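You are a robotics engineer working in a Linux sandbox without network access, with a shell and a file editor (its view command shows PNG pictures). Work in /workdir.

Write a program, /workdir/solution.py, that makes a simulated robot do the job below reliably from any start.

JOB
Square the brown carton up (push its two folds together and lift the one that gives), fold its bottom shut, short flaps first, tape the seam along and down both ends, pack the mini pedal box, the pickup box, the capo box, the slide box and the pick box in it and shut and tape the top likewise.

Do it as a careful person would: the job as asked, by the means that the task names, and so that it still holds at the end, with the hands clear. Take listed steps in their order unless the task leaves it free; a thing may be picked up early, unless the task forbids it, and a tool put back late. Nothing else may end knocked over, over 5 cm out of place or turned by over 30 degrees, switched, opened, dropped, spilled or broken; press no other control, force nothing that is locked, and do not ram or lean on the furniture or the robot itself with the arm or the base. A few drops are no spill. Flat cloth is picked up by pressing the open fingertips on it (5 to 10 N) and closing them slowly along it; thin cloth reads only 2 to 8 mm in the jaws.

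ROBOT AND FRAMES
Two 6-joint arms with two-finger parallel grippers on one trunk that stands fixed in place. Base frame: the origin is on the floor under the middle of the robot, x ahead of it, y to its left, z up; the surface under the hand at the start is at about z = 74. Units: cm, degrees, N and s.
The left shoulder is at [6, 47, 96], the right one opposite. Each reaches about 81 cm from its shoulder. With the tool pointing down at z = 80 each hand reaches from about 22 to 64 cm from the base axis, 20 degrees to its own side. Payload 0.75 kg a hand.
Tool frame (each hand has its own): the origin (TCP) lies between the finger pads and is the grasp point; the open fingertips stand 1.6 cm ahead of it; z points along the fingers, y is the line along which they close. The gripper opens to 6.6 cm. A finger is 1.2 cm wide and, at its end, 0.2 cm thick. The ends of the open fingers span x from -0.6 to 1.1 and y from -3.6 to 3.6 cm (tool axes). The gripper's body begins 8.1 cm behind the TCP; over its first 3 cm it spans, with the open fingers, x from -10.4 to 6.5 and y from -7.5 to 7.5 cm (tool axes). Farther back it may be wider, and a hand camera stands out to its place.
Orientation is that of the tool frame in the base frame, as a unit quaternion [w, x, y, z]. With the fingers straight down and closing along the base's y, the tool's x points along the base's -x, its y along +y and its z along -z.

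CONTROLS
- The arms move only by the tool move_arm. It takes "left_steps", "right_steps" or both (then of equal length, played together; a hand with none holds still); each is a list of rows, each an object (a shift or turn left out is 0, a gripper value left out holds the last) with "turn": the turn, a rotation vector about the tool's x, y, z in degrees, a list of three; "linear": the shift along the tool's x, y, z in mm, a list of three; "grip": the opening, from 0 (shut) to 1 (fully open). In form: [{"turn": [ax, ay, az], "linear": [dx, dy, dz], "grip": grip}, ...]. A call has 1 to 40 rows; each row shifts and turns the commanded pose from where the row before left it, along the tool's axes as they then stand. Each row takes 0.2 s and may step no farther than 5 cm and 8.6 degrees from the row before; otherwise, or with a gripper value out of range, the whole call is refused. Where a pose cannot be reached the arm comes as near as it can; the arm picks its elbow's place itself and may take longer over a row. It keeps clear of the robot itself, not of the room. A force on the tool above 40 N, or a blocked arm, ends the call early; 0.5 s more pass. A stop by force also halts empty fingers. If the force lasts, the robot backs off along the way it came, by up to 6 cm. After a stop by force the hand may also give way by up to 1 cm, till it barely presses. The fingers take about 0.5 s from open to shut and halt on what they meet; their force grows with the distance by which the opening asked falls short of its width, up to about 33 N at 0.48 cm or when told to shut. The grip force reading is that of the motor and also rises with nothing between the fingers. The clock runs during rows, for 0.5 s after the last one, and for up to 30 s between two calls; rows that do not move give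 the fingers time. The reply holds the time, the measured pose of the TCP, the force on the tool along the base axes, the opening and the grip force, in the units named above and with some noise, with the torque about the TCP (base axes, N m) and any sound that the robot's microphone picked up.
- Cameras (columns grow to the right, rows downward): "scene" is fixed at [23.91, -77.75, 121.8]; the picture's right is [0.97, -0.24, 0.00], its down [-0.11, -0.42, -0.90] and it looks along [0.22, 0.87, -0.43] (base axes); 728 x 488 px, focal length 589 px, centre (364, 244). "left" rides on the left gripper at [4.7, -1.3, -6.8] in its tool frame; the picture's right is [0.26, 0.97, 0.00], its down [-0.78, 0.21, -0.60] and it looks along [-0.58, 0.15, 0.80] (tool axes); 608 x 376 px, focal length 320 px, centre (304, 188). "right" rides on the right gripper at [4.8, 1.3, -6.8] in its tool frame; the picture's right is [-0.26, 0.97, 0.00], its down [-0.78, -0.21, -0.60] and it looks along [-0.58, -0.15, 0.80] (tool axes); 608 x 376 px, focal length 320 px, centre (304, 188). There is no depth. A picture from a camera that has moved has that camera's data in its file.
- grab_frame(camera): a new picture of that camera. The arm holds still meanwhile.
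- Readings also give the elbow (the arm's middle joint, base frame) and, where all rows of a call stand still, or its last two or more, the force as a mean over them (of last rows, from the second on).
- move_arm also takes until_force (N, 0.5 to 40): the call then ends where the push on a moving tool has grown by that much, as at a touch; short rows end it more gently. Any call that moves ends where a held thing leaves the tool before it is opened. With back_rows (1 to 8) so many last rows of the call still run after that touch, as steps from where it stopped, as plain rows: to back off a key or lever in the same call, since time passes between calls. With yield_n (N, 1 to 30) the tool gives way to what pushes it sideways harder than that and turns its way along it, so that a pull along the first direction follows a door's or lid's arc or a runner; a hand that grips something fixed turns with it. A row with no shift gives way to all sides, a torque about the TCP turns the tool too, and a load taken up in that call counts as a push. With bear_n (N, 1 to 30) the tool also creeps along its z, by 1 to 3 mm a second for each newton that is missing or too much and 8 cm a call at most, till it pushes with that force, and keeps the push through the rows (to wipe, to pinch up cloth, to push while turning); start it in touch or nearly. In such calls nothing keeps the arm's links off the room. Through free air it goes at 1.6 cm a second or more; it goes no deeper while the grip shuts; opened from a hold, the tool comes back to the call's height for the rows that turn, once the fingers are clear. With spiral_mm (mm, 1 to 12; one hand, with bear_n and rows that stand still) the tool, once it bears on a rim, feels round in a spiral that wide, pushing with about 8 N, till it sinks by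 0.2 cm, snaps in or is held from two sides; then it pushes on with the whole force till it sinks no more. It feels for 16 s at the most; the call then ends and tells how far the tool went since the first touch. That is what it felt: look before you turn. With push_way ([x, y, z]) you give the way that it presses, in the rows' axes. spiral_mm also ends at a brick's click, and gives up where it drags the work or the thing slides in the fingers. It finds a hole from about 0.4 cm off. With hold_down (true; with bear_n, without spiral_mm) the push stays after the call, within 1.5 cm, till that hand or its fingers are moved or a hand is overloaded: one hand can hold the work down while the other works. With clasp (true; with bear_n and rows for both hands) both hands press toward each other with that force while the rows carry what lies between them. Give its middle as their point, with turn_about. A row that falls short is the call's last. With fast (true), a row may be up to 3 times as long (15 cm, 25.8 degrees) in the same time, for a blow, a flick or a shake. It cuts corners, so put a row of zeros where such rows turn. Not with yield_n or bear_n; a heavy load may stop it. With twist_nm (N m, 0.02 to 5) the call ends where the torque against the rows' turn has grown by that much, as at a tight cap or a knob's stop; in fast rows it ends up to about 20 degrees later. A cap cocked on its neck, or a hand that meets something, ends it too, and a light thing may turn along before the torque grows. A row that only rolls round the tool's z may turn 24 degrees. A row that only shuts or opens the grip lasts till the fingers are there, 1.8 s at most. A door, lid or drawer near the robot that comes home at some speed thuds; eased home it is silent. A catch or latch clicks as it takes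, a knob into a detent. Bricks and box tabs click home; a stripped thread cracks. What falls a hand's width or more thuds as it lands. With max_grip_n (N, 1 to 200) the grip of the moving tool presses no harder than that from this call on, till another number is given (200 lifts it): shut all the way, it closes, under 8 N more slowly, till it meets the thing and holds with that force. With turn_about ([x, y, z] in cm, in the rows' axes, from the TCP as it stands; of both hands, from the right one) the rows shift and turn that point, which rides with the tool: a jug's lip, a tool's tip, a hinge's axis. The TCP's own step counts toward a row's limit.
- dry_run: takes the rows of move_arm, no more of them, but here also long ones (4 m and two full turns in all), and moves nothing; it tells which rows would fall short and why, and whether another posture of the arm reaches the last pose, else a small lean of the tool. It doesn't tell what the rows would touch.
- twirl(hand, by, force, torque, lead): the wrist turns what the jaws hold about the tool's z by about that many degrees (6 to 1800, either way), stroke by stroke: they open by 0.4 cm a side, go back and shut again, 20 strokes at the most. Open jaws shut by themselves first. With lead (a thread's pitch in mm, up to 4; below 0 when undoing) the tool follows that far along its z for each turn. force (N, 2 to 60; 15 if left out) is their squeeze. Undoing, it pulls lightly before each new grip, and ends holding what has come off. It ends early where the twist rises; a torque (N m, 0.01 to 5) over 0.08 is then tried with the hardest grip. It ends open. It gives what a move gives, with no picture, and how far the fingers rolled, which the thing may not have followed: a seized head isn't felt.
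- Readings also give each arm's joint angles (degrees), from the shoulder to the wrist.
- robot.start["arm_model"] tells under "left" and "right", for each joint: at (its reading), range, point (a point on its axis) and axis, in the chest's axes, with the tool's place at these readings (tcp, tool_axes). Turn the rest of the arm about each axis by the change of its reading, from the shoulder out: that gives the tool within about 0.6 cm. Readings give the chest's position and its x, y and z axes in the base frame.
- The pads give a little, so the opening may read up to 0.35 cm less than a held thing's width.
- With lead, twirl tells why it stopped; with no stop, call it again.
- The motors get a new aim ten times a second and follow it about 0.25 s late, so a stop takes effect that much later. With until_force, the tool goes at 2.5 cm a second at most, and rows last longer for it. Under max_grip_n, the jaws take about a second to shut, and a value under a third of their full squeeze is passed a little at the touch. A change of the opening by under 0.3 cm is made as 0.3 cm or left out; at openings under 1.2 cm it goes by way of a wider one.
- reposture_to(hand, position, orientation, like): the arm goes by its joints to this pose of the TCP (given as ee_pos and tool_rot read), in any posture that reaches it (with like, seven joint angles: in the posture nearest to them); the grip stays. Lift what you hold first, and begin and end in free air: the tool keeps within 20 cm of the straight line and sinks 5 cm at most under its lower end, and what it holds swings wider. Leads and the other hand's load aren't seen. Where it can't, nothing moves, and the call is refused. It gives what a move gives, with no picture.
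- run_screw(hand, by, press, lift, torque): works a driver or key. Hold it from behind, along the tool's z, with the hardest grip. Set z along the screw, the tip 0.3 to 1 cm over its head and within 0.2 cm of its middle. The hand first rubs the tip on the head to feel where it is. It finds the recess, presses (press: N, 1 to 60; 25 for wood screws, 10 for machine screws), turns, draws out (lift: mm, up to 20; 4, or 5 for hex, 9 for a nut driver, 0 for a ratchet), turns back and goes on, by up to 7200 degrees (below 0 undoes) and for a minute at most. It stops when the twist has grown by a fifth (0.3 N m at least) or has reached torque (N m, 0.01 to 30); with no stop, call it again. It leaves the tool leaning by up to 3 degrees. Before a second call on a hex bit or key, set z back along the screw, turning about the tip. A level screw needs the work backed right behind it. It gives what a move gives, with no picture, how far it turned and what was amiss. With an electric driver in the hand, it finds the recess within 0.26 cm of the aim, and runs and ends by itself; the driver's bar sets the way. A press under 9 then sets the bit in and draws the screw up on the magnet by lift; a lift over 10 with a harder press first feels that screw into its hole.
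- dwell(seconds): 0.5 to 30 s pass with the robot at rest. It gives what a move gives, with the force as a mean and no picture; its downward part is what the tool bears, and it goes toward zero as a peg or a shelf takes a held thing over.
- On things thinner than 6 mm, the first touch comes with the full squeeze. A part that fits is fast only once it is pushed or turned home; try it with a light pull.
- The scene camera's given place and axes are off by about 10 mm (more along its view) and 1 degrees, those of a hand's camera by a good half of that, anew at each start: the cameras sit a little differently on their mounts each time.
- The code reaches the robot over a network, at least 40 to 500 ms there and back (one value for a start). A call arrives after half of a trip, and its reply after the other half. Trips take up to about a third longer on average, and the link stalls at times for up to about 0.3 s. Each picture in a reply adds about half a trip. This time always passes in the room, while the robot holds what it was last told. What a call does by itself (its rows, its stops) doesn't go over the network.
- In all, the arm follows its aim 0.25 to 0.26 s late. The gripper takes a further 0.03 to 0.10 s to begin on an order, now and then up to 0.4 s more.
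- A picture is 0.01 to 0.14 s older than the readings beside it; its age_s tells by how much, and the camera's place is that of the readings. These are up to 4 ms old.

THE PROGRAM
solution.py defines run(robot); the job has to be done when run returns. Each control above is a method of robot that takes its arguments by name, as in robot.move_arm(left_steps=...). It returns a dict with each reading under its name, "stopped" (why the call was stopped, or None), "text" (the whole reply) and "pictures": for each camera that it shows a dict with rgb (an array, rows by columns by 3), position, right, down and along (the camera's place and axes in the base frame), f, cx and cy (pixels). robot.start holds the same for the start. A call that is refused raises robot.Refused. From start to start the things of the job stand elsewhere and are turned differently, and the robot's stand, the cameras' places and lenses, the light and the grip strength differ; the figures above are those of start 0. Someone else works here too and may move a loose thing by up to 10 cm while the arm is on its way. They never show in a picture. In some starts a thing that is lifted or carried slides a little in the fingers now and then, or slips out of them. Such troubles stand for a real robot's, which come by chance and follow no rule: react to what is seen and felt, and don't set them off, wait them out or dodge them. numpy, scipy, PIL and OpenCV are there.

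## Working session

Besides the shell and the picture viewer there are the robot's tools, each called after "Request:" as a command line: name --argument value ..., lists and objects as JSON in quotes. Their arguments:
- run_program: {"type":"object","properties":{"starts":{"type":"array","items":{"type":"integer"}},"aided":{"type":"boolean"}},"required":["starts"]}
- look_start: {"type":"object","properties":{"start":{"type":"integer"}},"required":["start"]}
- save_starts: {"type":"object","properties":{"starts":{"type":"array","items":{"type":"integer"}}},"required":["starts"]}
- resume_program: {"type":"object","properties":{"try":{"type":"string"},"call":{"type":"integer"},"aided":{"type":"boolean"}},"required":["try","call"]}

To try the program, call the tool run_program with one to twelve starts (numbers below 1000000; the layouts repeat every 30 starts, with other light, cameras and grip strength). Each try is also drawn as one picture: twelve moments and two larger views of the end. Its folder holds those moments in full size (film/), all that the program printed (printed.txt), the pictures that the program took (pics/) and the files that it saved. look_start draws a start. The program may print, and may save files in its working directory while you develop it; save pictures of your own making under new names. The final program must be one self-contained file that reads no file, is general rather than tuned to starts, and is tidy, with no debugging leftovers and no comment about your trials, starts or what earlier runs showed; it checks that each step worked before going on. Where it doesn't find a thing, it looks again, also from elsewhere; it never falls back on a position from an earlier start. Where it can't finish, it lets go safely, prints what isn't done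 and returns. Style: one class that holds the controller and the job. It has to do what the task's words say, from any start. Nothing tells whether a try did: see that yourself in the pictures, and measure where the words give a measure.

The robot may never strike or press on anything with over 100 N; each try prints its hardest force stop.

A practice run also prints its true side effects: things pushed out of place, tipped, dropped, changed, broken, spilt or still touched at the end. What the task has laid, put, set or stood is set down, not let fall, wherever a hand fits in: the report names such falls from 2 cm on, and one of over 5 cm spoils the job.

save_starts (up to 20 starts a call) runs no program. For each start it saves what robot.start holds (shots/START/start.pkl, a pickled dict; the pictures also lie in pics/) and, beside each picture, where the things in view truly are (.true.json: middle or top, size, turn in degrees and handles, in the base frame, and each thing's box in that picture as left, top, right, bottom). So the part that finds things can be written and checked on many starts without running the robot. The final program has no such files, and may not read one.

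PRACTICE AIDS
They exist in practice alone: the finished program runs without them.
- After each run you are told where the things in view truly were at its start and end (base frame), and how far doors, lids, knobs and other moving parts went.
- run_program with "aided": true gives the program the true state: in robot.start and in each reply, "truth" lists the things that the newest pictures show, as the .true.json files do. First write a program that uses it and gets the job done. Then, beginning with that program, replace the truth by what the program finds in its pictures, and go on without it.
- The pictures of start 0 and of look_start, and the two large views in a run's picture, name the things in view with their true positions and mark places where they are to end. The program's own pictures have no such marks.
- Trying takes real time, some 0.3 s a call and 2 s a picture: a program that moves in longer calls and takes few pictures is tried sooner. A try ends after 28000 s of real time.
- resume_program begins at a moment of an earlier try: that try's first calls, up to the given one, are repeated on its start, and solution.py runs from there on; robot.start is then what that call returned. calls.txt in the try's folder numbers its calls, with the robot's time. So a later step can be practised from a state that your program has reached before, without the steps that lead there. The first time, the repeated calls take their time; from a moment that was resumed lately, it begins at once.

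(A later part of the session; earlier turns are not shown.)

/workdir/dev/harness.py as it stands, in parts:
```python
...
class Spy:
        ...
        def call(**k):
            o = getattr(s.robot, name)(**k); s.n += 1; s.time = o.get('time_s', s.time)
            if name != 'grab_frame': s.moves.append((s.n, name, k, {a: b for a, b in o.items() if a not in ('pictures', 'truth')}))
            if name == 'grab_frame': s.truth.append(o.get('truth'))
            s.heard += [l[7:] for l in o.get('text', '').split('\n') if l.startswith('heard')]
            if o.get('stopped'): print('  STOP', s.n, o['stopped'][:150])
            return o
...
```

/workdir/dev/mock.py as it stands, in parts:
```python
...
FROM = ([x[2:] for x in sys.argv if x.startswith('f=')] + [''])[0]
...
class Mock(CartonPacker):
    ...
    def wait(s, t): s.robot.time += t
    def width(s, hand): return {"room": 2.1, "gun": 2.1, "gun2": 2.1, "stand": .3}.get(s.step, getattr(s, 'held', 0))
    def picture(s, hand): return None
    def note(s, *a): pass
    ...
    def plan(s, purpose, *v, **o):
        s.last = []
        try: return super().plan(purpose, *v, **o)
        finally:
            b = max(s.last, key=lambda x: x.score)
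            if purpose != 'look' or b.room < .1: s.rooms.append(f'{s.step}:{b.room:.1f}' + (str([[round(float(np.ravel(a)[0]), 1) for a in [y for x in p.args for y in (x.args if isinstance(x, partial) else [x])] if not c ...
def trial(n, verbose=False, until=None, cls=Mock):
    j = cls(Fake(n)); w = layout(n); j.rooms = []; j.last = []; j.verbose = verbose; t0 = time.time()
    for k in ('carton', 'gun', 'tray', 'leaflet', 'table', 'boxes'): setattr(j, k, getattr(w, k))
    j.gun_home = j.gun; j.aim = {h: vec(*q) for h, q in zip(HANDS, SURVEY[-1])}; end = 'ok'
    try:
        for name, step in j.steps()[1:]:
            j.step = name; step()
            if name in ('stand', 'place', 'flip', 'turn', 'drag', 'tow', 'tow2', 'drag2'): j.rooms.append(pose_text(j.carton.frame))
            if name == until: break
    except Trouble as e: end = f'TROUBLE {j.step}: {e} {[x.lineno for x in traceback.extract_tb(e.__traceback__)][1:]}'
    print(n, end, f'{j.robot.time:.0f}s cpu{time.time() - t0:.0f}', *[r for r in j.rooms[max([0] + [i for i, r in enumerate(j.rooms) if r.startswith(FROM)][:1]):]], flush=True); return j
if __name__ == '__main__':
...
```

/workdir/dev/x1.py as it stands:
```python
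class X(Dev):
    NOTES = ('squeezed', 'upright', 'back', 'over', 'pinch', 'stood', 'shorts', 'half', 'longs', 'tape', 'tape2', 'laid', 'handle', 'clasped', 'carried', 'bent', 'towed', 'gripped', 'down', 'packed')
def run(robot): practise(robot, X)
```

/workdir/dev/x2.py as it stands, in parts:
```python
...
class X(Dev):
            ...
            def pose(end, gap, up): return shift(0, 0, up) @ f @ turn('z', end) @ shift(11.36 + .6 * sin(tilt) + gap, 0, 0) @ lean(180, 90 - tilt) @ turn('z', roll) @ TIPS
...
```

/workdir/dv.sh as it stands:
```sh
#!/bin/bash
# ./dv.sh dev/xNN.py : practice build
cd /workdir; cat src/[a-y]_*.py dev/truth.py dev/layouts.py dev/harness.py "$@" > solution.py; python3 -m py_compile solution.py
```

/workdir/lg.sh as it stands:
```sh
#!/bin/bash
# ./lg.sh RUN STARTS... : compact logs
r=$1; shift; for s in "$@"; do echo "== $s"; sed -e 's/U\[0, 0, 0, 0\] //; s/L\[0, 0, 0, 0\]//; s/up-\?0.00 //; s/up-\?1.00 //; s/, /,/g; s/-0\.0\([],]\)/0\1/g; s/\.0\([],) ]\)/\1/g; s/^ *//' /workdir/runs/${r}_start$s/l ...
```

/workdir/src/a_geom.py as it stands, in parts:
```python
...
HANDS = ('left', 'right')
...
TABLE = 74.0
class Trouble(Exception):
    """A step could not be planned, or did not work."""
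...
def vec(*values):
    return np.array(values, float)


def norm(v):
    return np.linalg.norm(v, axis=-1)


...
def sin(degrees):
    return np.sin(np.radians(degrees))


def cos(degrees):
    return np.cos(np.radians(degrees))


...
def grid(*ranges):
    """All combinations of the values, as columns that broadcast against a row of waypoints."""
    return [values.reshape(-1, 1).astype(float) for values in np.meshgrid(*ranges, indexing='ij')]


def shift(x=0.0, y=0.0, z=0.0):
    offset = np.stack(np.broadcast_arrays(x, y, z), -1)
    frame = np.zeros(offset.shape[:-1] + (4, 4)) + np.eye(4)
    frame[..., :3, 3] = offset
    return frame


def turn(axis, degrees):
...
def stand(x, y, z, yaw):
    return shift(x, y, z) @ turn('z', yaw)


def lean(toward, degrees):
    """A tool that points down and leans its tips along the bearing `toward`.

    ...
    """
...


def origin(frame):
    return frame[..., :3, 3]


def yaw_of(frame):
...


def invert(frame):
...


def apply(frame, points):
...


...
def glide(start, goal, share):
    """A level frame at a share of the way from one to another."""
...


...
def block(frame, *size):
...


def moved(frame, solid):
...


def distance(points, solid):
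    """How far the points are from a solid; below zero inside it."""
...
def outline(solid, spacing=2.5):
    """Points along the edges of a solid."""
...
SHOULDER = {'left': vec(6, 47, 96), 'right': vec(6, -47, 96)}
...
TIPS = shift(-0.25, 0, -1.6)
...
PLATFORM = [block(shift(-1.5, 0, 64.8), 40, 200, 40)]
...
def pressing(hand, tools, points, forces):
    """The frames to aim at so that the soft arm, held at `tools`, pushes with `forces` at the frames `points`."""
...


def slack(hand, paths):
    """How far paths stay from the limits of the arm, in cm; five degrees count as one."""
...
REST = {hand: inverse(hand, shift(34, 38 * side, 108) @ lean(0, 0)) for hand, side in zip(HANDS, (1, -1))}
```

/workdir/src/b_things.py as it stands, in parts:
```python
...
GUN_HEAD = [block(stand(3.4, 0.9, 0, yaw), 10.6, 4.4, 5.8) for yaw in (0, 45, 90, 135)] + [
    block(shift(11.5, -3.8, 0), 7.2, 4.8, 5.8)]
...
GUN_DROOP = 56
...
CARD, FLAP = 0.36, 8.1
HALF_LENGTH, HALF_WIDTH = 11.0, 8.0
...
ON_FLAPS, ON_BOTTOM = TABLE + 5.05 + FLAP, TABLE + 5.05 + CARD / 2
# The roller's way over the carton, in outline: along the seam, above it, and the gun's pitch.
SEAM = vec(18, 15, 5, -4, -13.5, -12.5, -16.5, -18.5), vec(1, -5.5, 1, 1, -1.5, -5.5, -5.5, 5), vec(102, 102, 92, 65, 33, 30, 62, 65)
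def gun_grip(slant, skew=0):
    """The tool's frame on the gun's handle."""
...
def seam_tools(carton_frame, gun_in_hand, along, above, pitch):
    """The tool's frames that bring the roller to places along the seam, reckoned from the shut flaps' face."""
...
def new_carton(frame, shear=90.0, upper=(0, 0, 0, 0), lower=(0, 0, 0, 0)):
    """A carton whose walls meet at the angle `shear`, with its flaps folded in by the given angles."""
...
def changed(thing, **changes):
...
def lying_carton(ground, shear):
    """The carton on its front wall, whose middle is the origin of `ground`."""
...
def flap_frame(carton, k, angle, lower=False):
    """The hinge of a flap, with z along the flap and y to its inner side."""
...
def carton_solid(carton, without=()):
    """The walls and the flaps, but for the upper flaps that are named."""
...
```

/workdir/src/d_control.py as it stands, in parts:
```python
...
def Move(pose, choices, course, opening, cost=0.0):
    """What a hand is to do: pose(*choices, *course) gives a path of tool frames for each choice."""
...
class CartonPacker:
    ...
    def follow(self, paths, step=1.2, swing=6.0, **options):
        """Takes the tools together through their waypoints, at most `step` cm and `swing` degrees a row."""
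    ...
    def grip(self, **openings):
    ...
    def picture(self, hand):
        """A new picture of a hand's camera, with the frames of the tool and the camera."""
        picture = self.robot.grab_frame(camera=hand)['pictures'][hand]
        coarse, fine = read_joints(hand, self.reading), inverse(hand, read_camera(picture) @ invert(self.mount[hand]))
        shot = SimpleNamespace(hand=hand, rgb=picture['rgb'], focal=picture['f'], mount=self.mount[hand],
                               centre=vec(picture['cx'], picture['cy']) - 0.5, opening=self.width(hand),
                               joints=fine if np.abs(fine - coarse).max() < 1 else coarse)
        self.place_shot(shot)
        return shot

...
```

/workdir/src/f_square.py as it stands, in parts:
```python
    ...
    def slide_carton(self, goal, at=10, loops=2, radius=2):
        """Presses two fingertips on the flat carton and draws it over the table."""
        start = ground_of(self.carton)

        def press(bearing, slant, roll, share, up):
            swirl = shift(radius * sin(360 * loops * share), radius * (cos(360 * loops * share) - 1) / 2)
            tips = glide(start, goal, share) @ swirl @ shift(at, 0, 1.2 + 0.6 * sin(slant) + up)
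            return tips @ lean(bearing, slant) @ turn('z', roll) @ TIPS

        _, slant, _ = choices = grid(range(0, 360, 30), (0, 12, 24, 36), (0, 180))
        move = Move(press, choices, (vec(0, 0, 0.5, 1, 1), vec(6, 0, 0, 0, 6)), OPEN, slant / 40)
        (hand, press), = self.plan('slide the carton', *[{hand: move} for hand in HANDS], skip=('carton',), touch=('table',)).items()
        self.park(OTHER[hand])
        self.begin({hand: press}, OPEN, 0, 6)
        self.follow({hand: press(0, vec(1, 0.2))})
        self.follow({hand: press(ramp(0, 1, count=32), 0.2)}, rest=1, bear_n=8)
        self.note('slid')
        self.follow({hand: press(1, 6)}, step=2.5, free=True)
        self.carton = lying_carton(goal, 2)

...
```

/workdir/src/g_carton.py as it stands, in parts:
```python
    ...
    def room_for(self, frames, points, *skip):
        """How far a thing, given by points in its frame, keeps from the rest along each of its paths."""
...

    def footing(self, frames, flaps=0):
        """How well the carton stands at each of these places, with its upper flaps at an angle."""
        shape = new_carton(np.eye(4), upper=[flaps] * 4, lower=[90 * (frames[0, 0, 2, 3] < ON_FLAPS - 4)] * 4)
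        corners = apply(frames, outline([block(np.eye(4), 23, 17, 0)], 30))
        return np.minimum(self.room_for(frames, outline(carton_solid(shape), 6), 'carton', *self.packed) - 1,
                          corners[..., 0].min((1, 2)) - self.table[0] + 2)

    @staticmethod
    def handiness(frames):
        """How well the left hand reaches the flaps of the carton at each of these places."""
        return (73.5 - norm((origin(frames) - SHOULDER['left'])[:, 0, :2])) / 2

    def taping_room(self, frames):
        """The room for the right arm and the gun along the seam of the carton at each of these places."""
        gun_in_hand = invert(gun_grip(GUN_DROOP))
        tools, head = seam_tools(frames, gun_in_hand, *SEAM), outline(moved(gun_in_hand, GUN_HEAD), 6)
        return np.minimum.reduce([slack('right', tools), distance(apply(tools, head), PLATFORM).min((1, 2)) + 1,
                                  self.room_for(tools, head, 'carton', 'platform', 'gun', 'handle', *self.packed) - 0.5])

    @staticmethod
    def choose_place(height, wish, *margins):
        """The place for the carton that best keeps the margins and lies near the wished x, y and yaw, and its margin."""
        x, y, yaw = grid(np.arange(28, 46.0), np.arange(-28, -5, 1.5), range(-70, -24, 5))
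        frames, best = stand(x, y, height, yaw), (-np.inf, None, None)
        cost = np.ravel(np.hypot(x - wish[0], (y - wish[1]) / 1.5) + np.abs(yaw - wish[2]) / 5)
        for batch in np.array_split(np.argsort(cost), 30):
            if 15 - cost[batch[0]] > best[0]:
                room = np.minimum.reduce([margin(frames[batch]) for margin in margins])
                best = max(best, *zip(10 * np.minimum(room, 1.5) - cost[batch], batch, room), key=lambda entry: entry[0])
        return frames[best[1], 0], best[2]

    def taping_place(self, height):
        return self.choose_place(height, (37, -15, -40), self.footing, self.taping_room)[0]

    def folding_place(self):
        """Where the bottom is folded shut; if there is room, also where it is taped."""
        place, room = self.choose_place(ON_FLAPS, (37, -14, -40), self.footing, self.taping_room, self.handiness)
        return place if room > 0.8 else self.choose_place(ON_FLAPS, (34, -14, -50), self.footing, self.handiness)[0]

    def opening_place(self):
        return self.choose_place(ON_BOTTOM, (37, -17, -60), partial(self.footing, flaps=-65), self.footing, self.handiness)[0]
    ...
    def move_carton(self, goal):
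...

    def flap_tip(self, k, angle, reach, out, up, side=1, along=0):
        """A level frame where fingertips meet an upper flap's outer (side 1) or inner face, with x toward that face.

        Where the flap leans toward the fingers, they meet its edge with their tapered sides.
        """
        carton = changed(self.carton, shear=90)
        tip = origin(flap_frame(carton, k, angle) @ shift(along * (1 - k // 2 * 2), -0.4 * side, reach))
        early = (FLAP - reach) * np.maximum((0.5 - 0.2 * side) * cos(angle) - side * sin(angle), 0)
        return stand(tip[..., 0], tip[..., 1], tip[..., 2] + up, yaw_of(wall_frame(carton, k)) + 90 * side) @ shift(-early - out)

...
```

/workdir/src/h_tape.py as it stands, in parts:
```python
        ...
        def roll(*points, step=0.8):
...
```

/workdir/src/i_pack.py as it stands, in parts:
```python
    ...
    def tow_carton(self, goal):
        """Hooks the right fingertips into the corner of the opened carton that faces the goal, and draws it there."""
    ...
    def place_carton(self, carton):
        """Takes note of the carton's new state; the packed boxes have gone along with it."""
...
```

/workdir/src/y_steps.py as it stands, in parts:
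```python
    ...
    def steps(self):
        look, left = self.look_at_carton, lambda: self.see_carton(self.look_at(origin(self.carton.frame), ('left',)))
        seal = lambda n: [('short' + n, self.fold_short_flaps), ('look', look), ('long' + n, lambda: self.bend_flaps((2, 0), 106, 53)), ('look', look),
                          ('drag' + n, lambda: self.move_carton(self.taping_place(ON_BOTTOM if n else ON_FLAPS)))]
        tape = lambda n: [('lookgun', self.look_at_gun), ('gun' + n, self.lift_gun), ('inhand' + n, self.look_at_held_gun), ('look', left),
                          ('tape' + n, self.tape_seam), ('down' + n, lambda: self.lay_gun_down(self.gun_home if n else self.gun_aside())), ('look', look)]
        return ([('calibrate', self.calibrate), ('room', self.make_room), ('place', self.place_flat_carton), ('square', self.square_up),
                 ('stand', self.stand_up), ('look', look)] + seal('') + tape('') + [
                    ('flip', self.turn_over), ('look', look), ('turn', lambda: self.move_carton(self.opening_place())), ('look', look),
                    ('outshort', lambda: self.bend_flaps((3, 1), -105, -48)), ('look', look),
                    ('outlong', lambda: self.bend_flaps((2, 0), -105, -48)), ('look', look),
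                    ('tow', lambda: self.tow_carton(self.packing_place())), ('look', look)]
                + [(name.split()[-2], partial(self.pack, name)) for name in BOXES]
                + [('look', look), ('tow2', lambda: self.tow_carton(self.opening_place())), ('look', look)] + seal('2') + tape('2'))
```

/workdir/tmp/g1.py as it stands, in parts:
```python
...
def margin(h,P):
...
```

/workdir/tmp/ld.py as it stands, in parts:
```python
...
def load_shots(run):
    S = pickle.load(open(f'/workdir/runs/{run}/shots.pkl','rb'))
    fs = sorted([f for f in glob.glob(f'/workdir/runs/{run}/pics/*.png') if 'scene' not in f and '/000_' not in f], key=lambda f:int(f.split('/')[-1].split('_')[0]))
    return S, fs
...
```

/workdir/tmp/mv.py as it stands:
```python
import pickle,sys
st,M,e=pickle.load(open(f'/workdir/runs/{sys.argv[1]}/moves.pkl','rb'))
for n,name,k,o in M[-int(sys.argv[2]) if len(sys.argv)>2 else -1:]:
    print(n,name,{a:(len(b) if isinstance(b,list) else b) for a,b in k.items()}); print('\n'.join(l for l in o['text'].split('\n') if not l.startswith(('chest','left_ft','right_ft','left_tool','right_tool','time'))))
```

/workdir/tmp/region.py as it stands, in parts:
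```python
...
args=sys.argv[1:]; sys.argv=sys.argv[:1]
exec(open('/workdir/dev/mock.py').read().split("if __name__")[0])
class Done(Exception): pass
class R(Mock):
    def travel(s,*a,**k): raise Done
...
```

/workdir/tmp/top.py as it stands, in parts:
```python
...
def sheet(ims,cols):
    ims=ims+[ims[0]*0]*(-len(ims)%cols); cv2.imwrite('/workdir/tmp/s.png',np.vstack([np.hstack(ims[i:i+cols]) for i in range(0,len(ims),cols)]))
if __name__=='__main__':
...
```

Request:
resume_program --try "058_start0" --call 217 --aided true

```text
start 0: the program ran to its end; ended at 560 s after 66 calls; force stops 0; side effects: none; picture: runs/061_start0/film.png
truly, at the start (base frame, cm): brown carton middle [43.8, -6.6, 74.2], turned -98.0 degrees; mini pedal box middle [48.1, 26.8, 76.6], turned -7.0 degrees; brown carton inside top [39.4, -6.0, 82.3], turned -98.0 degrees; pickup box middle [62.0, 25.0, 76.0], turned -7.0 degrees; capo box middle [44.0, 18.0, 75.6], turned -9.0 degrees; slide box middle [54.7, 16.7, 76.0], turned -9.0 degrees; pick box middle [64.4, 15.5, 75.4], turned -6.0 degrees; brown carton front bottom flap middle [34.8, -5.3, 74.2], turned to 0.0 degrees (shut 90.0, open 0.0); brown carton left bottom flap middle [35.6, -2.4, 74.8], turned to 0.0 degrees (shut 90.0, open 0.0); brown carton back bottom flap middle [32.5, -21.2, 75.1], turned to 0.0 degrees (shut 90.0, open 0.0); brown carton left wall middle [44.2, -3.7, 74.8], turned to 2.0 degrees (shut 90.0, open 0.0); brown carton back wall middle [41.5, -22.5, 75.1], turned to 178.0 degrees (shut 90.0, open 0.0); brown carton right bottom flap middle [32.4, -24.2, 74.5], turned to -0.0 degrees (shut 90.0, open 0.0); brown carton right wall middle [41.1, -25.5, 74.5], turned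 to 2.0 degrees (shut 90.0, open 0.0); brown carton left top flap middle [52.9, -4.9, 74.8], turned to 0.0 degrees (shut 90.0, open 0.0); brown carton front top flap middle [52.9, -8.0, 74.2], turned to 0.0 degrees (shut 90.0, open 0.0)
truly, at the end (base frame, cm): brown carton middle [49.4, -9.5, 87.1], turned 92.0 degrees; brown carton inside top [41.2, -9.8, 91.6], turned 92.0 degrees; brown carton left wall middle [41.5, -21.0, 87.1], turned to 89.8 degrees (shut 90.0, open 0.0); brown carton right wall middle [40.8, 1.4, 87.1], turned to 89.8 degrees (shut 90.0, open 0.0); brown carton left bottom flap middle [41.4, -16.9, 91.8], turned to 89.8 degrees (shut 90.0, open 0.0); brown carton right bottom flap middle [41.0, -2.7, 91.8], turned to 89.8 degrees (shut 90.0, open 0.0); brown carton right top flap middle [40.9, 1.4, 78.4], turned to 0.0 degrees (shut 90.0, open 0.0); brown carton left top flap middle [41.5, -20.9, 78.4], turned to 0.3 degrees (shut 90.0, open 0.0); brown carton front bottom flap middle [45.3, -9.7, 92.2], turned to 90.1 degrees (shut 90.0, open 0.0); brown carton back bottom flap middle [37.1, -9.9, 92.2], turned to 89.7 degrees (shut 90.0, open 0.0); brown carton back wall middle [33.0, -10.0, 87.1], turned to 90.2 degrees (shut 90.0, open 0.0); brown carton front top flap middle [49.3, -9.5, 78.0], turned to 0.8 degrees (shut 90.0, open 0.0); brown carton back top flap middle [33.0, -10.0, 78.0], turned to -0.1 degrees (shut 90.0, open 0.0); carton leaflet middle [71.6, -13.4, 87.3], turned -90.0 degrees; red tape gun middle [43.7, -59.7, 76.9], turned -9.0 degrees
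truly, parts that move: brown carton front bottom flap turns from 90 (shut) to 0 (open) degrees: 0 at the start, 0 to 90.3 on the way, 90.1 at the end; brown carton left bottom flap turns from 90 (shut) to 0 (open) degrees: 0 at the start, 0 to 90.1 on the way, 89.8 at the end; brown carton back bottom flap turns from 90 (shut) to 0 (open) degrees: 0 at the start, 0 to 90.1 on the way, 89.7 at the end; brown carton left wall turns from 90 (shut) to 0 (open) degrees: 2 at the start, 2 to 89.9 on the way, 89.8 at the end; brown carton back wall turns from 90 (shut) to 0 (open) degrees: 178 at the start, 90.1 to 178 on the way, 90.2 at the end; brown carton right bottom flap turns from 90 (shut) to 0 (open) degrees: -0 at the start, -0 to 90.2 on the way, 89.8 at the end; brown carton right wall turns from 90 (shut) to 0 (open) degrees: 2 at the start, 2 to 89.9 on the way, 89.8 at the end; brown carton left top flap turns from 90 (shut) to 0 (open) degrees: 0 at the start, 0 to 0.3 on the way, 0.3 at the end
resumed /workdir/runs/058_start0/ck_flip.pkl
TROUBLE in flip done 1755
end 560
```

```bash
cd /workdir && grep -v "^ *carton" runs/061_start0/log.txt
```

```text
turned (41.1,-9.0,87.1,-88) up1.00 miss0.07 L [-0.  0.  1.  0.] [-23.1  -6.7  20.5] [20.2  1.1 21.7]
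before (41.1,-9.0,87.1,-88) up1.00 miss0.07 L [-0.  0.  1.  0.] [-23.1  -6.7  20.5] [20.2  1.1 21.7]
clasped 35 0 6.6 (41.1,-9.2,87.1,-88) up1.00 miss0.08 L [-0.  0.  1.  0.] [-11.6  -0.2   0.3] [11.4  0.1  0.1]
  up3 (41.2,-9.2,87.1,-88) up1.00 miss0.07 L [-0.  0.  1.  0.] [-11.6  -0.1   3.2] [11.4 -0.1  2.9]
  later (41.2,-9.2,87.1,-88) up1.00 miss0.07 L [-0.  0.  1.  0.] [-11.6  -0.    3.3] [11.4 -0.1  3. ]
before (41.2,-9.2,87.1,-88) up1.00 miss0.07 L [-0.  0.  1.  0.] [-14.8  -0.2  -0. ] [14.5 -0.1 -0.2]
clasped 20 0 6.6 (41.2,-9.3,87.1,-88) up1.00 miss0.07 L [-0.  0.  1.  0.] [-11.5   0.    0.3] [11.3  0.   0.2]
  up3 (41.2,-9.4,87.1,-88) up1.00 miss0.07 L [-0.  0.  1.  0.] [-11.5  -0.    3.2] [11.3 -0.1  3.1]
  later (41.2,-9.4,87.1,-88) up1.00 miss0.07 L [-0.  0.  1.  0.] [-11.5   0.    3.4] [11.3 -0.   3.2]
before (41.2,-9.4,87.1,-88) up1.00 miss0.07 L [-0.  0.  1.  0.] [-14.8  -0.   -0. ] [14.3 -0.  -0.2]
clasped 8 0 6.6 (41.4,-9.5,87.1,-88) up1.00 miss0.08 L [-0.  0.  1.  0.] [-11.4  -0.1   0.2] [11.2 -0.2 -0. ]
  up3 (41.3,-9.5,90.0,-88) up1.00 miss0.08 L [-0.  0.  1.  0.] [-11.4  -0.1   0.2] [11.2 -0.1 -0. ]
  later (41.3,-9.5,90.0,-88) up1.00 miss0.06 L [-0.  0.  1.  0.] [-11.4  -0.1   0.2] [11.2 -0.1 -0. ]
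before (41.2,-9.5,87.1,-88) up1.00 miss0.08 L [-0.  0.  1.  0.] [-14.6   0.2  -0.2] [14.4 -0.1 -0.1]
clasped 20 180 6.6 (41.2,-9.6,87.1,-88) up1.00 miss0.07 L [-0.  0.  1.  0.] [-11.6  -0.1   0.2] [11.3  0.3  0.4]
  up3 (41.2,-9.7,87.1,-88) up1.00 miss0.07 L [-0.  0.  1.  0.] [-11.6   0.    3.1] [11.4  0.2  3.2]
  later (41.2,-9.7,87.1,-88) up1.00 miss0.07 L [-0.  0.  1.  0.] [-11.6   0.    3.2] [11.4  0.2  3.3]
before (41.2,-9.6,87.1,-88) up1.00 miss0.07 L [-0.  0.  1.  0.] [-14.7  -0.2  -0.3] [14.4  0.2  0.1]
clasped 20 0 0 (41.2,-9.8,87.1,-88) up1.00 miss0.08 L [-0.  0.  1.  0.] [-11.5   0.    0.2] [11.3  0.2  0.2]
  up3 (41.2,-9.8,87.1,-88) up1.00 miss0.08 L [-0.  0.  1.  0.] [-11.5  -0.    2.9] [11.3  0.1  3. ]
  later (41.2,-9.8,87.1,-88) up1.00 miss0.08 L [-0.  0.  1.  0.] [-11.5   0.1   3.1] [11.3  0.2  3.1]
```

```bash
cd /workdir
python3 - <<'EOF'
s=open('src/g_carton.py').read()
a=s.index('    def footing('); b=s.index('    def flap_tip(')
s=s[:a]+'''    def footing(self, frames, flaps=0):
        """How well the carton stands along each of these paths, with its upper flaps at an angle."""
        shape = new_carton(np.eye(4), upper=[flaps] * 4, lower=[90 * (frames[0, 0, 2, 3] < ON_FLAPS - 4)] * 4)
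        corners = apply(frames, outline([block(np.eye(4), 23, 17, 0)], 30))
        return np.minimum(self.room_for(frames, outline(carton_solid(shape), 6), 'carton', *self.packed) - 1,
                          corners[..., 0].min((1, 2)) - self.table[0] + 3)

    @staticmethod
    def handiness(frames):
        """How well the left hand reaches the flaps of the carton at each of these places."""
        return (73.5 - norm((origin(frames) - SHOULDER['left'])[:, -1, :2])) / 2

    def taping_room(self, frames):
        """The room for the right arm and the gun along the seam of the carton at each of these places."""
        gun_in_hand = invert(gun_grip(GUN_DROOP))
        tools, head = seam_tools(frames[:, -1:], gun_in_hand, *SEAM), outline(moved(gun_in_hand, GUN_HEAD), 6)
        return np.minimum.reduce([slack('right', tools), distance(apply(tools, head), PLATFORM).min((1, 2)) + 1.5,
                                  self.room_for(tools, head, 'carton', 'platform', 'gun', 'handle', *self.packed)])

    def best_place(self, paths, wish, margins, cost=0.0):
        """Which of the carton's paths best keeps the margins and ends near the wished x, y and yaw, and its least margin."""
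        x, y, yaw = paths[:, -1, 0, 3], paths[:, -1, 1, 3], yaw_of(paths[:, -1])
        cost, best = np.ravel(cost) + np.hypot(x - wish[0], (y - wish[1]) / 1.5) + np.abs(yaw - wish[2]) / 5, (-np.inf,)
        for batch in np.array_split(np.argsort(cost), 30):
            if 15 - cost[batch[0]] > best[0]:
                room = np.minimum.reduce([margin(paths[batch]) for margin in (self.footing, *margins)])
                best = max(best, *zip(10 * np.minimum(room, 1.5) - cost[batch], batch, room))
        return best[1:]

    def choose_place(self, height, wish, *margins):
        x, y, yaw = grid(np.arange(28, 46.0), np.arange(-28, -5, 1.5), range(-70, -24, 5))
        places = stand(x, y, height, yaw)
        best, room = self.best_place(places, wish, margins)
        return places[best, 0], room

    def folding_place(self, height):
        """Where the flaps are folded shut; if there is room, also where they are taped."""
        place, room = self.choose_place(height, TAPING, self.taping_room, self.handiness)
        return place if room > 0.8 else self.choose_place(height, (34, -14, -50), self.handiness)[0]

    def opening_place(self):
        return self.choose_place(ON_BOTTOM, (37, -17, -60), partial(self.footing, flaps=-65), self.handiness)[0]

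    def stand_up(self, goal):
        """Takes the lying carton by its uppermost near flap, and stands it on its other end."""
        start, carton = self.carton.frame, self.carton
        heading, points = yaw_of(start), outline(carton_solid(changed(carton, frame=np.eye(4))))

        def carried(half_turns, lift, share):
            tilt, moving = 90 * np.clip(1.1 - share / 0.6, 0, 1), np.clip((share - 0.1) / 0.8, 0, 1)
            height = (goal[2, 3] - TABLE) * cos(tilt) + (start[2, 3] - TABLE) * sin(tilt)
            x, y = (start[k, 3] + (goal[k, 3] - start[k, 3]) * moving for k in (0, 1))
            yaw = heading + (yaw_of(goal) + 180 * half_turns - heading) * np.clip((share - 0.2) / 0.7, 0, 1)
            return stand(x, y, TABLE + height + lift * np.minimum(1, 10 * np.minimum(share, 1 - share)), yaw) @ turn('x', tilt)

        def pinch(half_turns, lift, along, skew, pitch, roll, share, back=0):
            flap = flap_frame(changed(carton, frame=carried(half_turns, lift, share)), 2, -pitch * np.clip(1 - 4 * share, 0, 1))
            return flap @ shift(along, 0, FLAP - 2.3) @ turn('y', 180 + skew) @ turn('z', roll) @ shift(0, 0, -back)

        choices = grid((-1, 0, 1), (3, 10), (-5, 0, 5), range(-50, 51, 20), (0, 7, 14), (0, 180))
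        half_turns, lift, along, skew, pitch, _ = choices
        shares = np.linspace(0, 1, 11)
        tight = np.clip(1.5 - self.room_for(carried(half_turns, lift, shares[1:-1]), points, 'carton'), 0, 9)[:, None]
        cost = 2 * tight + lift / 30 + np.abs(along) / 8 + np.abs(skew) / 100 + pitch / 14 + np.abs(half_turns) / 5
        move = Move(pinch, choices, (np.r_[0, shares, 1], np.r_[7, 0 * shares, 7]), 4, cost)
        self.park('left')
        pinch = self.plan('stand the carton up', {'right': move}, skip=('carton',))['right']
        self.travel({'right': pinch(0, 7)[0]}, {'right': 4})
        self.follow({'right': pinch(0)}, rest=1)
        self.grip(right=0)
        self.note('pinch', self.width('right'))
        if not 0.1 < self.width('right') < 0.9:
            raise Trouble('the flap is not between the fingers')
        self.follow({'right': pinch(np.linspace(0, 1, 41))}, step=1.8, rest=2)
        self.note('stood', self.width('right'))
        self.grip(right=4)
        self.follow({'right': pinch(1, 8)}, step=2, free=True)
        self.carton = changed(carton, frame=goal)

    def park(self, *hands):
        self.travel({hand: REST[hand] for hand in hands})

    def both(self, poses, *course):
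        return {hand: pose(*course) for hand, pose in poses.items()}

    def begin(self, poses, opening, *course):
        """Takes the hands through free air to a point of their course."""
        self.travel({hand: pose(*course)[0] for hand, pose in poses.items()}, dict.fromkeys(poses, opening))

    def clasp_carton(self, purpose, way, place, choices, force):
        """Clasps the carton's ends between the fingertips of both hands, and takes it along a way.

        The way gives the carton's frames for shares of it. The choices are each hand's tilt at the start
        and at the end of the way, and its roll.
        """
        opening, shares = 5.8, np.linspace(0, 1, 13)

        def clasp(end, first, last, roll, share, gap=0, up=0):
            tilt = first + (last - first) * share
            tips = shift(0, *place) @ turn('z', end) @ shift(HALF_LENGTH + CARD + 0.6 * sin(tilt) + gap)
            return shift(0, 0, up) @ way(share) @ tips @ lean(180, 90 - tilt) @ turn('z', roll * cos(end)) @ TIPS

        def squeezed(share):
            tools = self.both(poses, share)
            return {hand: pressing(hand, tools[hand], tools[hand] @ invert(TIPS), push * way(share)[..., :3, 0])
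                    for hand, push in zip(HANDS, (force, -force))}

        course = np.r_[0, shares, 1], np.r_[2.5, 0 * shares, 2.5], np.r_[5, 0 * shares, 5]
        poses = self.plan(purpose, {hand: Move(partial(clasp, end), choices, course, opening, (choices[0] + choices[1]) / 100)
                                    for hand, end in zip(HANDS, (180, 0))}, skip=('carton', *self.packed))
        self.begin(poses, opening, 0, 2.5, 5)
        self.follow(self.both(poses, 0, vec(2.5, 0.5)), step=1.5)
        self.follow(squeezed(vec(0)), step=0.5, rest=1)
        self.note('clasped')
        self.follow(squeezed(np.linspace(0, 0.5, 16)), step=1.5)
        self.note('half')
        self.follow(squeezed(np.linspace(0.5, 1, 16)), step=1.5, rest=1)
        self.note('carried')
        self.follow(self.both(poses, 1, vec(0.5, 2.5, 2.5), vec(0, 0, 5)), free=True)

    def shunt_carton(self, wish, *margins):
        """Slides the standing carton toward a wished place, unless it keeps the margins where it is.

        Slanting fingertips slip sideways on card; so it goes lengthwise, turns on the spot and goes lengthwise again.
        """
        start = self.carton.frame
        if min(margin(start[None, None])[0] for margin in margins) > 0.7:
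            return

        def way(first, turned, second, share):
            a, b, c = (np.clip(3 * share - k, 0, 1) for k in range(3))
            return start @ shift(first * a) @ turn('z', turned * b) @ shift(second * c)

        first, _, second = choices = grid(range(-10, 11, 2), range(-72, 73, 4), range(-10, 11, 2))
        best, _ = self.best_place(way(*choices, vec(1, 1.5, 2, 3) / 3), wish, margins, (np.abs(first) + np.abs(second)) / 6)
        way, tilts = partial(way, *[column[best, 0] for column in choices]), (25, 35, 45, 55, 62)
        self.clasp_carton('move the carton', way, (0, -1.5 if start[2, 3] > ON_FLAPS - 4 else 1.5), grid(tilts, tilts, (0, 180)), 6)
        self.place_carton(changed(self.carton, frame=way(1.0)))

    def tip_over(self):
        """Lays the carton on its far wall. Only fingertips that meet the card squarely hold it."""
        start = self.carton.frame
        ground = stand(38, start[1, 3], TABLE, yaw_of(start))
        goal = changed(lying_carton(ground, 90), lower=[90] * 4)

        def way(share):
            tilt = np.interp(share, (0.1, 0.9), (0, 90))
            height = (ON_FLAPS - TABLE) * cos(tilt) + (HALF_WIDTH + CARD) * sin(tilt) + np.interp(share, (0, 0.1, 0.9, 1), (0, 2, 2, 0))
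            return glide(start @ shift(0, 0, TABLE - start[2, 3]), ground, tilt / 90) @ shift(0, 0, height) @ turn('x', -tilt)

        self.clasp_carton('tip the carton over', way, (-4, 0), grid((0, 3), (0, 3), (-105, -90, -75, 75, 90, 105)), 10)
        self.carton = goal

'''+s[b:]
open('src/g_carton.py','w').write(s)
s=open('src/b_things.py').read()
s=s.replace("# The roller's way","# The x, y and yaw that are best for taping.\nTAPING = (37, -14, -40)\n# The roller's way")
open('src/b_things.py','w').write(s)
s=open('src/f_square.py').read()
s=s.replace("grid(range(0, 360, 30), (0, 12, 24, 36), (0, 180))","grid(range(0, 360, 30), (0, 7), (0, 180))")
open('src/f_square.py','w').write(s)
s=open('src/y_steps.py').read()
s=s.replace("self.move_carton(self.taping_place(ON_BOTTOM if n else ON_FLAPS))","self.shunt_carton(TAPING, self.taping_room)")
s=s.replace("('stand', self.stand_up)","('stand', lambda: self.stand_up(self.folding_place(ON_FLAPS)))")
s=s.replace("('flip', self.turn_over), ('look', look), ('turn', lambda: self.move_carton(self.opening_place())), ('look', look),",
 "('flip', lambda: self.shunt_carton((36, -15, -90), lambda paths: 3 - np.abs(yaw_of(paths[:, -1]) + 90) / 4)), ('look', look),\n                    ('tip', self.tip_over), ('look', look), ('stand2', lambda: self.stand_up(self.opening_place())), ('look', look),")
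s=s.replace("self.tow_carton(self.opening_place())","self.tow_carton(self.folding_place(ON_BOTTOM))")
open('src/y_steps.py','w').write(s)
s=open('dev/mock.py').read()
s=s.replace("'turn', 'drag'","'stand2', 'drag'").replace('"stand": .3}','"stand": .3, "stand2": .3}')
s=s.replace("*[r for r in j.rooms[max([0] + [i for i, r in enumerate(j.rooms) if r.startswith(FROM)][:1]):]]","*[r for r in j.rooms[max([0] + [i for i, r in enumerate(j.rooms) if r.startswith(FROM)][:1]):] if verbose or '{' in r or r[0] != '(' and float(r.split(':')[1]) < .45 and not r.startswith('tape')]")
open('dev/mock.py','w').write(s)
EOF
OMP_NUM_THREADS=1 timeout 550 python3 dev/mock.py -v f=flip 0
```

```text
0 ok 939s cpu14 flip:2.1[[180,62,45,0],[0,45,25,0]] (38.0,-14.5,87.1,-88) tip:0.4[[180,0,0,75],[0,0,0,75]] {l:table@13b49=0.4 r:table@13b49=0.4} stand2:1.8[[0,3,0,-10,14,0]] (37.0,-16.0,79.2,-60) outshort:1.7[[3,0,140,22,180],[1,0,0,12,0]] outlong:0.5[[2,-7.5,-100,32,0],[0,-7.5,-60,44,0]] { apart@0=0.5} tow:1.6[[90,0]] (37.0,-26.0,79.2,-57) pedal:2.0[[0,0,180,0,0]] pedal:2.0[[0,180,0,0,0]] pickup:2.0[[14,0,180,0,0]] pickup:1.4[[-7,0,180,0,0]] capo:2.0[[0,0,0,0,0]] capo:2.0[[0,180,0,0,0]] slide:2.0[[0,180,0,0,0]] slide:1.2[[-7,0,0,0,0]] pick:2.0[[33,0,0,0,0]] pick:2.0[[0,180,0,0,0]] tow2:1.4[[0,0]] (38.0,-14.5,79.2,-41) short2:1.5[[3,0,8,18,180],[1,0,3,18,90]] long2:0.6[[2,-7.5,20,32,180],[0,-7.5,-20,44,0]] { apart@4=0.6} (38.0,-14.5,79.2,-41) gun2:2.0[[8,5]] inhand2:2.0[[42,-32,-20,70]] tape2:1.5[[-5,0,0,35,0],[0]] tape2:0.4[[-4,6,-75,45,180],[0]] {r:carton@4b150=0.6 apart@2=0.4} down2:2.0[[8,0]]
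```

```bash
cd /workdir && sed -i 's/grid((0, 3), (0, 3), (-105, -90, -75, 75, 90, 105))/grid((0, 3), (0, 3), range(-60, 1, 15))/' src/g_carton.py && OMP_NUM_THREADS=1 timeout 550 python3 dev/mock.py -v f=flip u=stand2 0 && ./dv.sh dev/x1.py;  (OMP_NUM_THREADS=1 nohup python3 dev/mock.py > tmp/mock_all.txt 2>&1 &)
```

```text
0 ok 376s cpu8 flip:2.1[[180,62,45,0],[0,45,25,0]] (38.0,-14.5,87.1,-88) tip:1.8[[180,0,0,0],[0,3,0,0]] stand2:1.8[[0,3,0,-10,14,0]] (37.0,-16.0,79.2,-60)
```

Request:
resume_program --try "058_start0" --call 217 --aided true

```text
start 0: the program ran to its end; ended at 845 s after 199 calls; force stops 1, the hardest at 40 N; side effects: order slide is still touched; picture: runs/062_start0/film.png
truly, at the start (base frame, cm): brown carton middle [43.8, -6.6, 74.2], turned -98.0 degrees; mini pedal box middle [48.1, 26.8, 76.6], turned -7.0 degrees; brown carton inside top [39.4, -6.0, 82.3], turned -98.0 degrees; pickup box middle [62.0, 25.0, 76.0], turned -7.0 degrees; capo box middle [44.0, 18.0, 75.6], turned -9.0 degrees; slide box middle [54.7, 16.7, 76.0], turned -9.0 degrees; pick box middle [64.4, 15.5, 75.4], turned -6.0 degrees; brown carton front bottom flap middle [34.8, -5.3, 74.2], turned to 0.0 degrees (shut 90.0, open 0.0); brown carton left bottom flap middle [35.6, -2.4, 74.8], turned to 0.0 degrees (shut 90.0, open 0.0); brown carton back bottom flap middle [32.5, -21.2, 75.1], turned to 0.0 degrees (shut 90.0, open 0.0); brown carton left wall middle [44.2, -3.7, 74.8], turned to 2.0 degrees (shut 90.0, open 0.0); brown carton back wall middle [41.5, -22.5, 75.1], turned to 178.0 degrees (shut 90.0, open 0.0); brown carton right bottom flap middle [32.4, -24.2, 74.5], turned to -0.0 degrees (shut 90.0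, open 0.0); brown carton right wall middle [41.1, -25.5, 74.5], turned to 2.0 degrees (shut 90.0, open 0.0); brown carton left top flap middle [52.9, -4.9, 74.8], turned to 0.0 degrees (shut 90.0, open 0.0); brown carton front top flap middle [52.9, -8.0, 74.2], turned to 0.0 degrees (shut 90.0, open 0.0)
truly, at the end (base frame, cm): brown carton middle [31.4, -45.5, 79.2], turned 145.0 degrees; mini pedal box middle [35.3, -38.0, 76.9], turned 144.0 degrees; pickup box middle [41.4, -42.6, 79.0], turned -36.0 degrees; capo box middle [34.8, -38.0, 81.4], turned -36.0 degrees; slide box middle [30.1, -34.6, 84.4], turned 144.0 degrees; pick box middle [64.4, 15.5, 75.4], turned -6.0 degrees; brown carton right wall middle [27.0, -32.4, 79.2], turned to 89.8 degrees (shut 90.0, open 0.0); brown carton right top flap middle [24.1, -30.4, 85.9], turned to -60.1 degrees (shut 90.0, open 0.0); brown carton right bottom flap middle [30.3, -34.7, 74.5], turned to 89.7 degrees (shut 90.0, open 0.0); brown carton back wall middle [40.8, -32.2, 79.2], turned to 90.2 degrees (shut 90.0, open 0.0); brown carton front top flap middle [30.6, -46.7, 88.1], turned to -19.8 degrees (shut 90.0, open 0.0); brown carton back bottom flap middle [38.5, -35.5, 74.2], turned to 90.0 degrees (shut 90.0, open 0.0); brown carton front bottom flap middle [33.7, -42.2, 74.2], turned to 90.0 degrees (shut 90.0, open 0.0); brown carton back top flap middle [42.0, -30.6, 87.9], turned to -28.3 degrees (shut 90.0, open 0.0); brown carton left bottom flap middle [41.9, -43.0, 74.5], turned to 89.7 degrees (shut 90.0, open 0.0); brown carton left wall middle [45.2, -45.3, 79.2], turned to 89.8 degrees (shut 90.0, open 0.0)
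truly, parts that move: brown carton front bottom flap turns from 90 (shut) to 0 (open) degrees: 0 at the start, 0 to 90.3 on the way, 90 at the end; brown carton left bottom flap turns from 90 (shut) to 0 (open) degrees: 0 at the start, 0 to 90.1 on the way, 89.7 at the end; brown carton back bottom flap turns from 90 (shut) to 0 (open) degrees: 0 at the start, 0 to 90.1 on the way, 90 at the end; brown carton left wall turns from 90 (shut) to 0 (open) degrees: 2 at the start, 2 to 89.9 on the way, 89.8 at the end; brown carton back wall turns from 90 (shut) to 0 (open) degrees: 178 at the start, 90.1 to 178 on the way, 90.2 at the end; brown carton right bottom flap turns from 90 (shut) to 0 (open) degrees: -0 at the start, -0 to 90.2 on the way, 89.7 at the end; brown carton right wall turns from 90 (shut) to 0 (open) degrees: 2 at the start, 2 to 89.9 on the way, 89.8 at the end; brown carton left top flap turns from 90 (shut) to 0 (open) degrees: 0 at the start, -101.2 to 0.3 on the way, -59.1 at the end
resumed /workdir/runs/058_start0/ck_flip.pkl
  STOP 416 stopped in row 8 (right hand): the force on the tool passed its limit at 40 N (the readings are from after the stop); the commanded pose is now the me
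TROUBLE in slide stopped in row 8 (right hand): the force on the tool passed its limit at 40 N (the readings are from after the stop); the commanded pose is now the measured one 1530
tip:232@478 stand2:246@502 outshort:261@536 outlong:276@570 tow:291@605 pedal:302@632 pickup:332@690 capo:362@743 slide:392@797 end 845
```

```bash
cd /workdir && ./lg.sh 062 0 | sed -e 's/ F \[[^]]*\] \[[^]]*\]//' | cut -c1-200; cut -c1-250 tmp/mock_all.txt | grep -v "ok [0-9]*s cpu[0-9]*$"
```

```text
== 0
222 clasped e [-0.5,0.1,-0.3] [0.7,-0.9,-0.2] (41.5,-14.4,87.1,-42) sh90 U[90,90,90,90] L[1,0,1,0]
224 half e [-0.1,0.3,-0.4] [0.4,-0.9,-0.4] (41,-10.7,87.1,-66) sh90 U[90,90,90,90] L[1,0,1,0]
226 carried e [0.6,0.4,0] [0,-0.4,-0.4] (44.5,-13.7,87.1,-91) sh90 U[90,90,90,90] L[0,0,1,0]
carton (44.5,-13.7,87.1,-91) sh90 U[90,90,90,90] L[0,0,1,0]
236 clasped e [1,0.7,-0.5] [0.6,-0.7,0.1] (44.7,-13.8,87.2,-91) sh90 U[90,90,90,90] L[0,0,1,0]
238 half e [0.9,0.7,-0.5] [0.5,-0.6,-0.2] (41.4,-13.8,91.3,-91) up0.70 sh90 U[90,90,90,90] L[0,0,1,0]
240 carried e [0.9,0.7,-0.4] [0.6,-0.6,0.1] (38.5,-13.8,82.9,-92) sh90 U[1,0,0,0] L[90,90,90,90]
carton (38.5,-13.8,82.4,-91) sh90 U[1,0,0,0] L[90,90,90,90]
251 pinch 0.29 e [-0.1,0.2,-0.1] [0,0.1,-0.1] (38.6,-13.7,82.5,-92) up0.03 sh90 U[1,0,-8,0] L[90,90,90,90]
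254 stood 0.24 e [-0.1,0.3,0] [0,0.1,0.2] (37.6,-15.9,79.5,-61) sh90 U[1,0,0,0] L[90,90,90,90]
carton (37.6,-15.8,79.3,-61) sh90 U[1,0,0,0] L[90,90,90,90]
265 half e [0.1,-0.1,0.2] [-0.2,0.7,0.2] (37.5,-15.1,79.4,-60) sh90 U[1,-36,0,-34] L[90,90,90,90]
268 bent e [0,0,0.3] [0.1,0,0] (37.5,-15.1,79.2,-60) sh90 U[1,-101,0,-103] L[90,90,90,90]
carton (37.5,-15.1,79.2,-60) sh90 U[1,-60,0,-61] L[90,90,90,90]
281 half e [-1.3,-1,0.3] [0.4,0.1,0.1] (36,-16.1,79.2,-61) sh90 U[-14,-60,-42,-60] L[90,90,90,90]
284 bent e [0,0,-0.4] [-0.2,-0.1,-0.3] (32.6,-17.8,82.5,-61) up0.88 sh90 U[-20,-59,0,-61] L[90,90,90,90]
carton (31.5,-18.3,79.3,-60) sh90 U[-20,-59,-28,-60] L[90,90,90,90]
296 towed e [0,0.1,0] [0,0,0.1] (34.8,-38.2,79.3,-35) sh90 U[-20,-59,-28,-60] L[90,90,90,90]
carton (34.8,-38.2,79.3,-35) sh90 U[-20,-59,-28,-60] L[90,90,90,90]
box mini pedal box (48.1,26.8,76.6,-7) was (48.1,26.8,76.6,-7)
309 gripped mini pedal box 5.14 e [0.1,0.2,0] [-0.1,0,0] (34.8,-38.2,79.3,-35) sh90 U[-20,-59,-28,-60] L[90,90,90,90]
314 down mini pedal box e [-0.1,-0.1,0.2] [-0.2,0,0] (34.8,-38.2,79.3,-35) sh90 U[-20,-59,-28,-60] L[90,90,90,90]
box mini pedal box (34.4,-0.6,76.2,179) was (33,-0.5,76.2,0)
323 gripped mini pedal box 5.15 e [-0.3,0.2,0] [0,-0.1,-0.2] (34.8,-38.2,79.3,-35) sh90 U[-20,-59,-28,-60] L[90,90,90,90]
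328 down mini pedal box e [-0.4,0.3,0.1] [-0.1,0.1,0.1] (34.8,-38.2,79.3,-35) sh90 U[-20,-59,-28,-60] L[90,90,90,90]
331 packed mini pedal box mini p(-0.7,0.1,-2.4,-180)t0 e [-0.4,0.3,0.1] [0,0,0.1] (34.8,-38.2,79.3,-35) sh90 U[-20,-59,-28,-60] L[90,90,90,90]
box pickup box (62,25,76,-7) was (62,25,76,-7)
339 gripped pickup box 4.54 mini p(-0.7,0.1,-2.4,-180)t0 e [-0.3,0.1,-0.1] [-0.2,0.1,0.4] (34.8,-38.2,79.3,-35) sh90 U[-20,-59,-28,-60] L[90,90,90,90]
344 down pickup box mini p(-0.7,0.1,-2.4,-180)t0 e [0,-0.1,0.2] [-0.2,0.2,0.5] (34.8,-38.2,79.3,-35) sh90 U[-20,-59,-28,-60] L[90,90,90,90]
box pickup box (33.3,-0.8,75.6,30) was (33,-0.5,75.6,30)
353 gripped pickup box 4.54 mini p(-0.7,0.1,-2.4,-180)t0 e [-0.1,0.1,0] [-0.1,-0.1,0] (34.8,-38.2,79.3,-35) sh90 U[-20,-59,-28,-60] L[90,90,90,90]
358 down pickup box mini p(-1.2,0.2,-2.3,180)t0 e [-0.1,0.2,0.1] [0.6,0,0.8] (35.6,-38.5,79.2,-36) sh90 U[-20,-59,-28,-60] L[90,90,90,90]
361 packed pickup box mini p(-1.2,0.2,-2.3,180)t0 pickup(6.5,0,-0.2,1)t42 e [-0.1,0.2,0.1] [0.1,0,-0.2] (35.6,-38.5,79.2,-36) sh90 U[-20,-59,-28,-60] L[90,90,90,90]
box capo box (44,18,75.6,-9) was (44,18,75.6,-9)
369 gripped capo box 3.7 mini p(-1.2,0.2,-2.3,180)t0 pickup(6.5,0,-0.2,1)t42 e [-0.1,0,-0.1] [-0.1,0.2,0.4] (35.6,-38.5,79.2,-36) sh90 U[-20,-59,-28,-60] L[90,90,90,90]
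374 down capo box mini p(-1.2,0.2,-2.3,180)t0 pickup(6.5,0,-0.2,1)t42 e [-0.1,0,0] [-0.1,0.2,0.5] (35.6,-38.5,79.2,-36) sh90 U[-20,-59,-28,-60] L[90,90,90,90]
box capo box (32.9,-0.4,75.2,0) was (33,-0.5,75.2,0)
383 gripped capo box 3.7 mini p(-1.2,0.2,-2.3,180)t0 pickup(6.5,0,-0.2,1)t42 e [-0.2,0.1,0] [-0.2,0.1,-0.1] (35.6,-38.5,79.2,-36) sh90 U[-20,-59,-28,-60] L[90,90,90,90]
388 down capo box pickup(6.5,0.1,-0.3,-0)t41 e [-0.2,0.2,0.1] [0.1,0.1,0.9] (36.2,-38.8,79.2,-36) sh90 U[-20,-59,-28,-60] L[90,90,90,90]
391 packed capo box pickup(6.5,0.1,-0.2,-0)t41 capo b(-1.5,-0.1,2.3,-0)t17 e [-0.3,0.2,0.1] [0.1,-0.2,-0.1] (36.2,-38.8,79.2,-36) sh90 U[-20,-59,-28,-60] L[90,90,90,90]
box slide box (54.7,16.7,76,-9) was (54.7,16.7,76,-9)
399 gripped slide box 3.11 pickup(6.5,0.1,-0.2,-0)t41 capo b(-1.5,-0.1,2.3,-0)t17 e [-0.2,0.1,-0.4] [-0.1,0.2,0.5] (36.2,-38.8,79.2,-36) sh90 U[-20,-59,-28,-60] L[90,90,90,90]
404 down slide box pickup(6.5,0.1,-0.2,-0)t41 capo b(-1.5,-0.1,2.3,-0)t17 e [-0.1,-0.1,0.2] [-0.1,0.2,0.6] (36.2,-38.8,79.2,-36) sh90 U[-20,-59,-28,-60] L[90,90,90,90]
box slide box (33.4,-0.9,75.6,60) was (33,-0.5,75.6,60)
413 gripped slide box 3.11 pickup(6.5,0.1,-0.2,-0)t41 capo b(-1.5,-0.1,2.3,-0)t17 e [0,0.2,-0.1] [0,-0.1,0] (36.2,-38.8,79.2,-36) sh90 U[-20,-59,-28,-60] L[90,90,90,90]
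16 ok 944s cpu12 drag2:0.4
18 TROUBLE tape: there is no room to hold the carton [814, 814, 44, 228] 219s cpu4 tape:-0.1 {r:carton@4b149=0.6 apart@2=-0.1}
20 TROUBLE tip: there is no room to tip the carton over [662, 620, 44, 228] 330s cpu4 tip:0.1 {l:mini pedal box@13b41=0.1 l:slack@1[-47,42,109,-134,65,174]=0.1}
```

```bash
cd /workdir && cat > tmp/calls.py <<'EOF'
"""sheet of the scene pictures taken at given calls of the last (or given) run: calls.py RUN x0 y0 x1 y1 cols scale call..."""
import sys,glob,cv2,numpy as np
run='/workdir/runs/'+sys.argv[1]; x0,y0,x1,y1,cols=map(int,sys.argv[2:7]); sc=float(sys.argv[7])
grabs=[int(l.split()[0]) for l in open(run+'/calls.txt') if 'grab_frame' in l]
fs=sorted([f for f in glob.glob(run+'/pics/*.png') if '/000_' not in f],key=lambda f:int(f.split('/')[-1].split('_')[0]))
m=dict(zip(grabs[-len(fs):],fs)); ims=[]
for c in sys.argv[8:]:
    im=cv2.imread(m[int(c)]); im=cv2.resize(im[y0:y1,x0:x1] if 'scene' in m[int(c)] else cv2.resize(im,(x1-x0,y1-y0)),None,fx=sc,fy=sc,interpolation=cv2.INTER_AREA); cv2.putText(im,c,(3,14),0,.5,(0,255,255),1); ims.append(im)
ims+=[ims[0]*0]*(-len(ims)%cols)
cv2.imwrite('/workdir/tmp/s.png',np.vstack([np.hstack(ims[i:i+cols]) for i in range(0,len(ims),cols)]))
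EOF
python3 tmp/calls.py 062_start0 60 60 660 488 3 0.8 281 284 328 358 361 388; python3 tmp/mv.py 062_start0 | cut -c1-300
```

```text
416 move_arm {'right_steps': 8}
left_ee_pos: [34.63, 38.03, 108.0]
left_wrist_force: [1.2, 0.4, 0.7]
left_grip_width: 3.91
left_finger_force: 0.0
left_joint angles: [17.4, -12.8, 0.0, 100.1, -0.1, 90.2, 15.6]
left_elbow: [5.2, 47.19, 126.61]
right_ee_pos: [30.14, -34.45, 84.06]
right_wrist_force: [2.3, 1.9, -6.9]
right_grip_width: 3.12
right_finger_force: 31.6
right_joint angles: [23.7, 1.8, 0.0, 134.9, 7.3, 44.5, -131.1]
right_elbow: [12.3, -44.2, 125.8]
right joints allow a turn about the tool's z of: [300.0, -40.0]
stops so far: 1, the hardest at 40 N
stopped in row 8 (right hand): the force on the tool passed its limit at 40 N (the readings are from after the stop); the commanded pose is now the measured one
```

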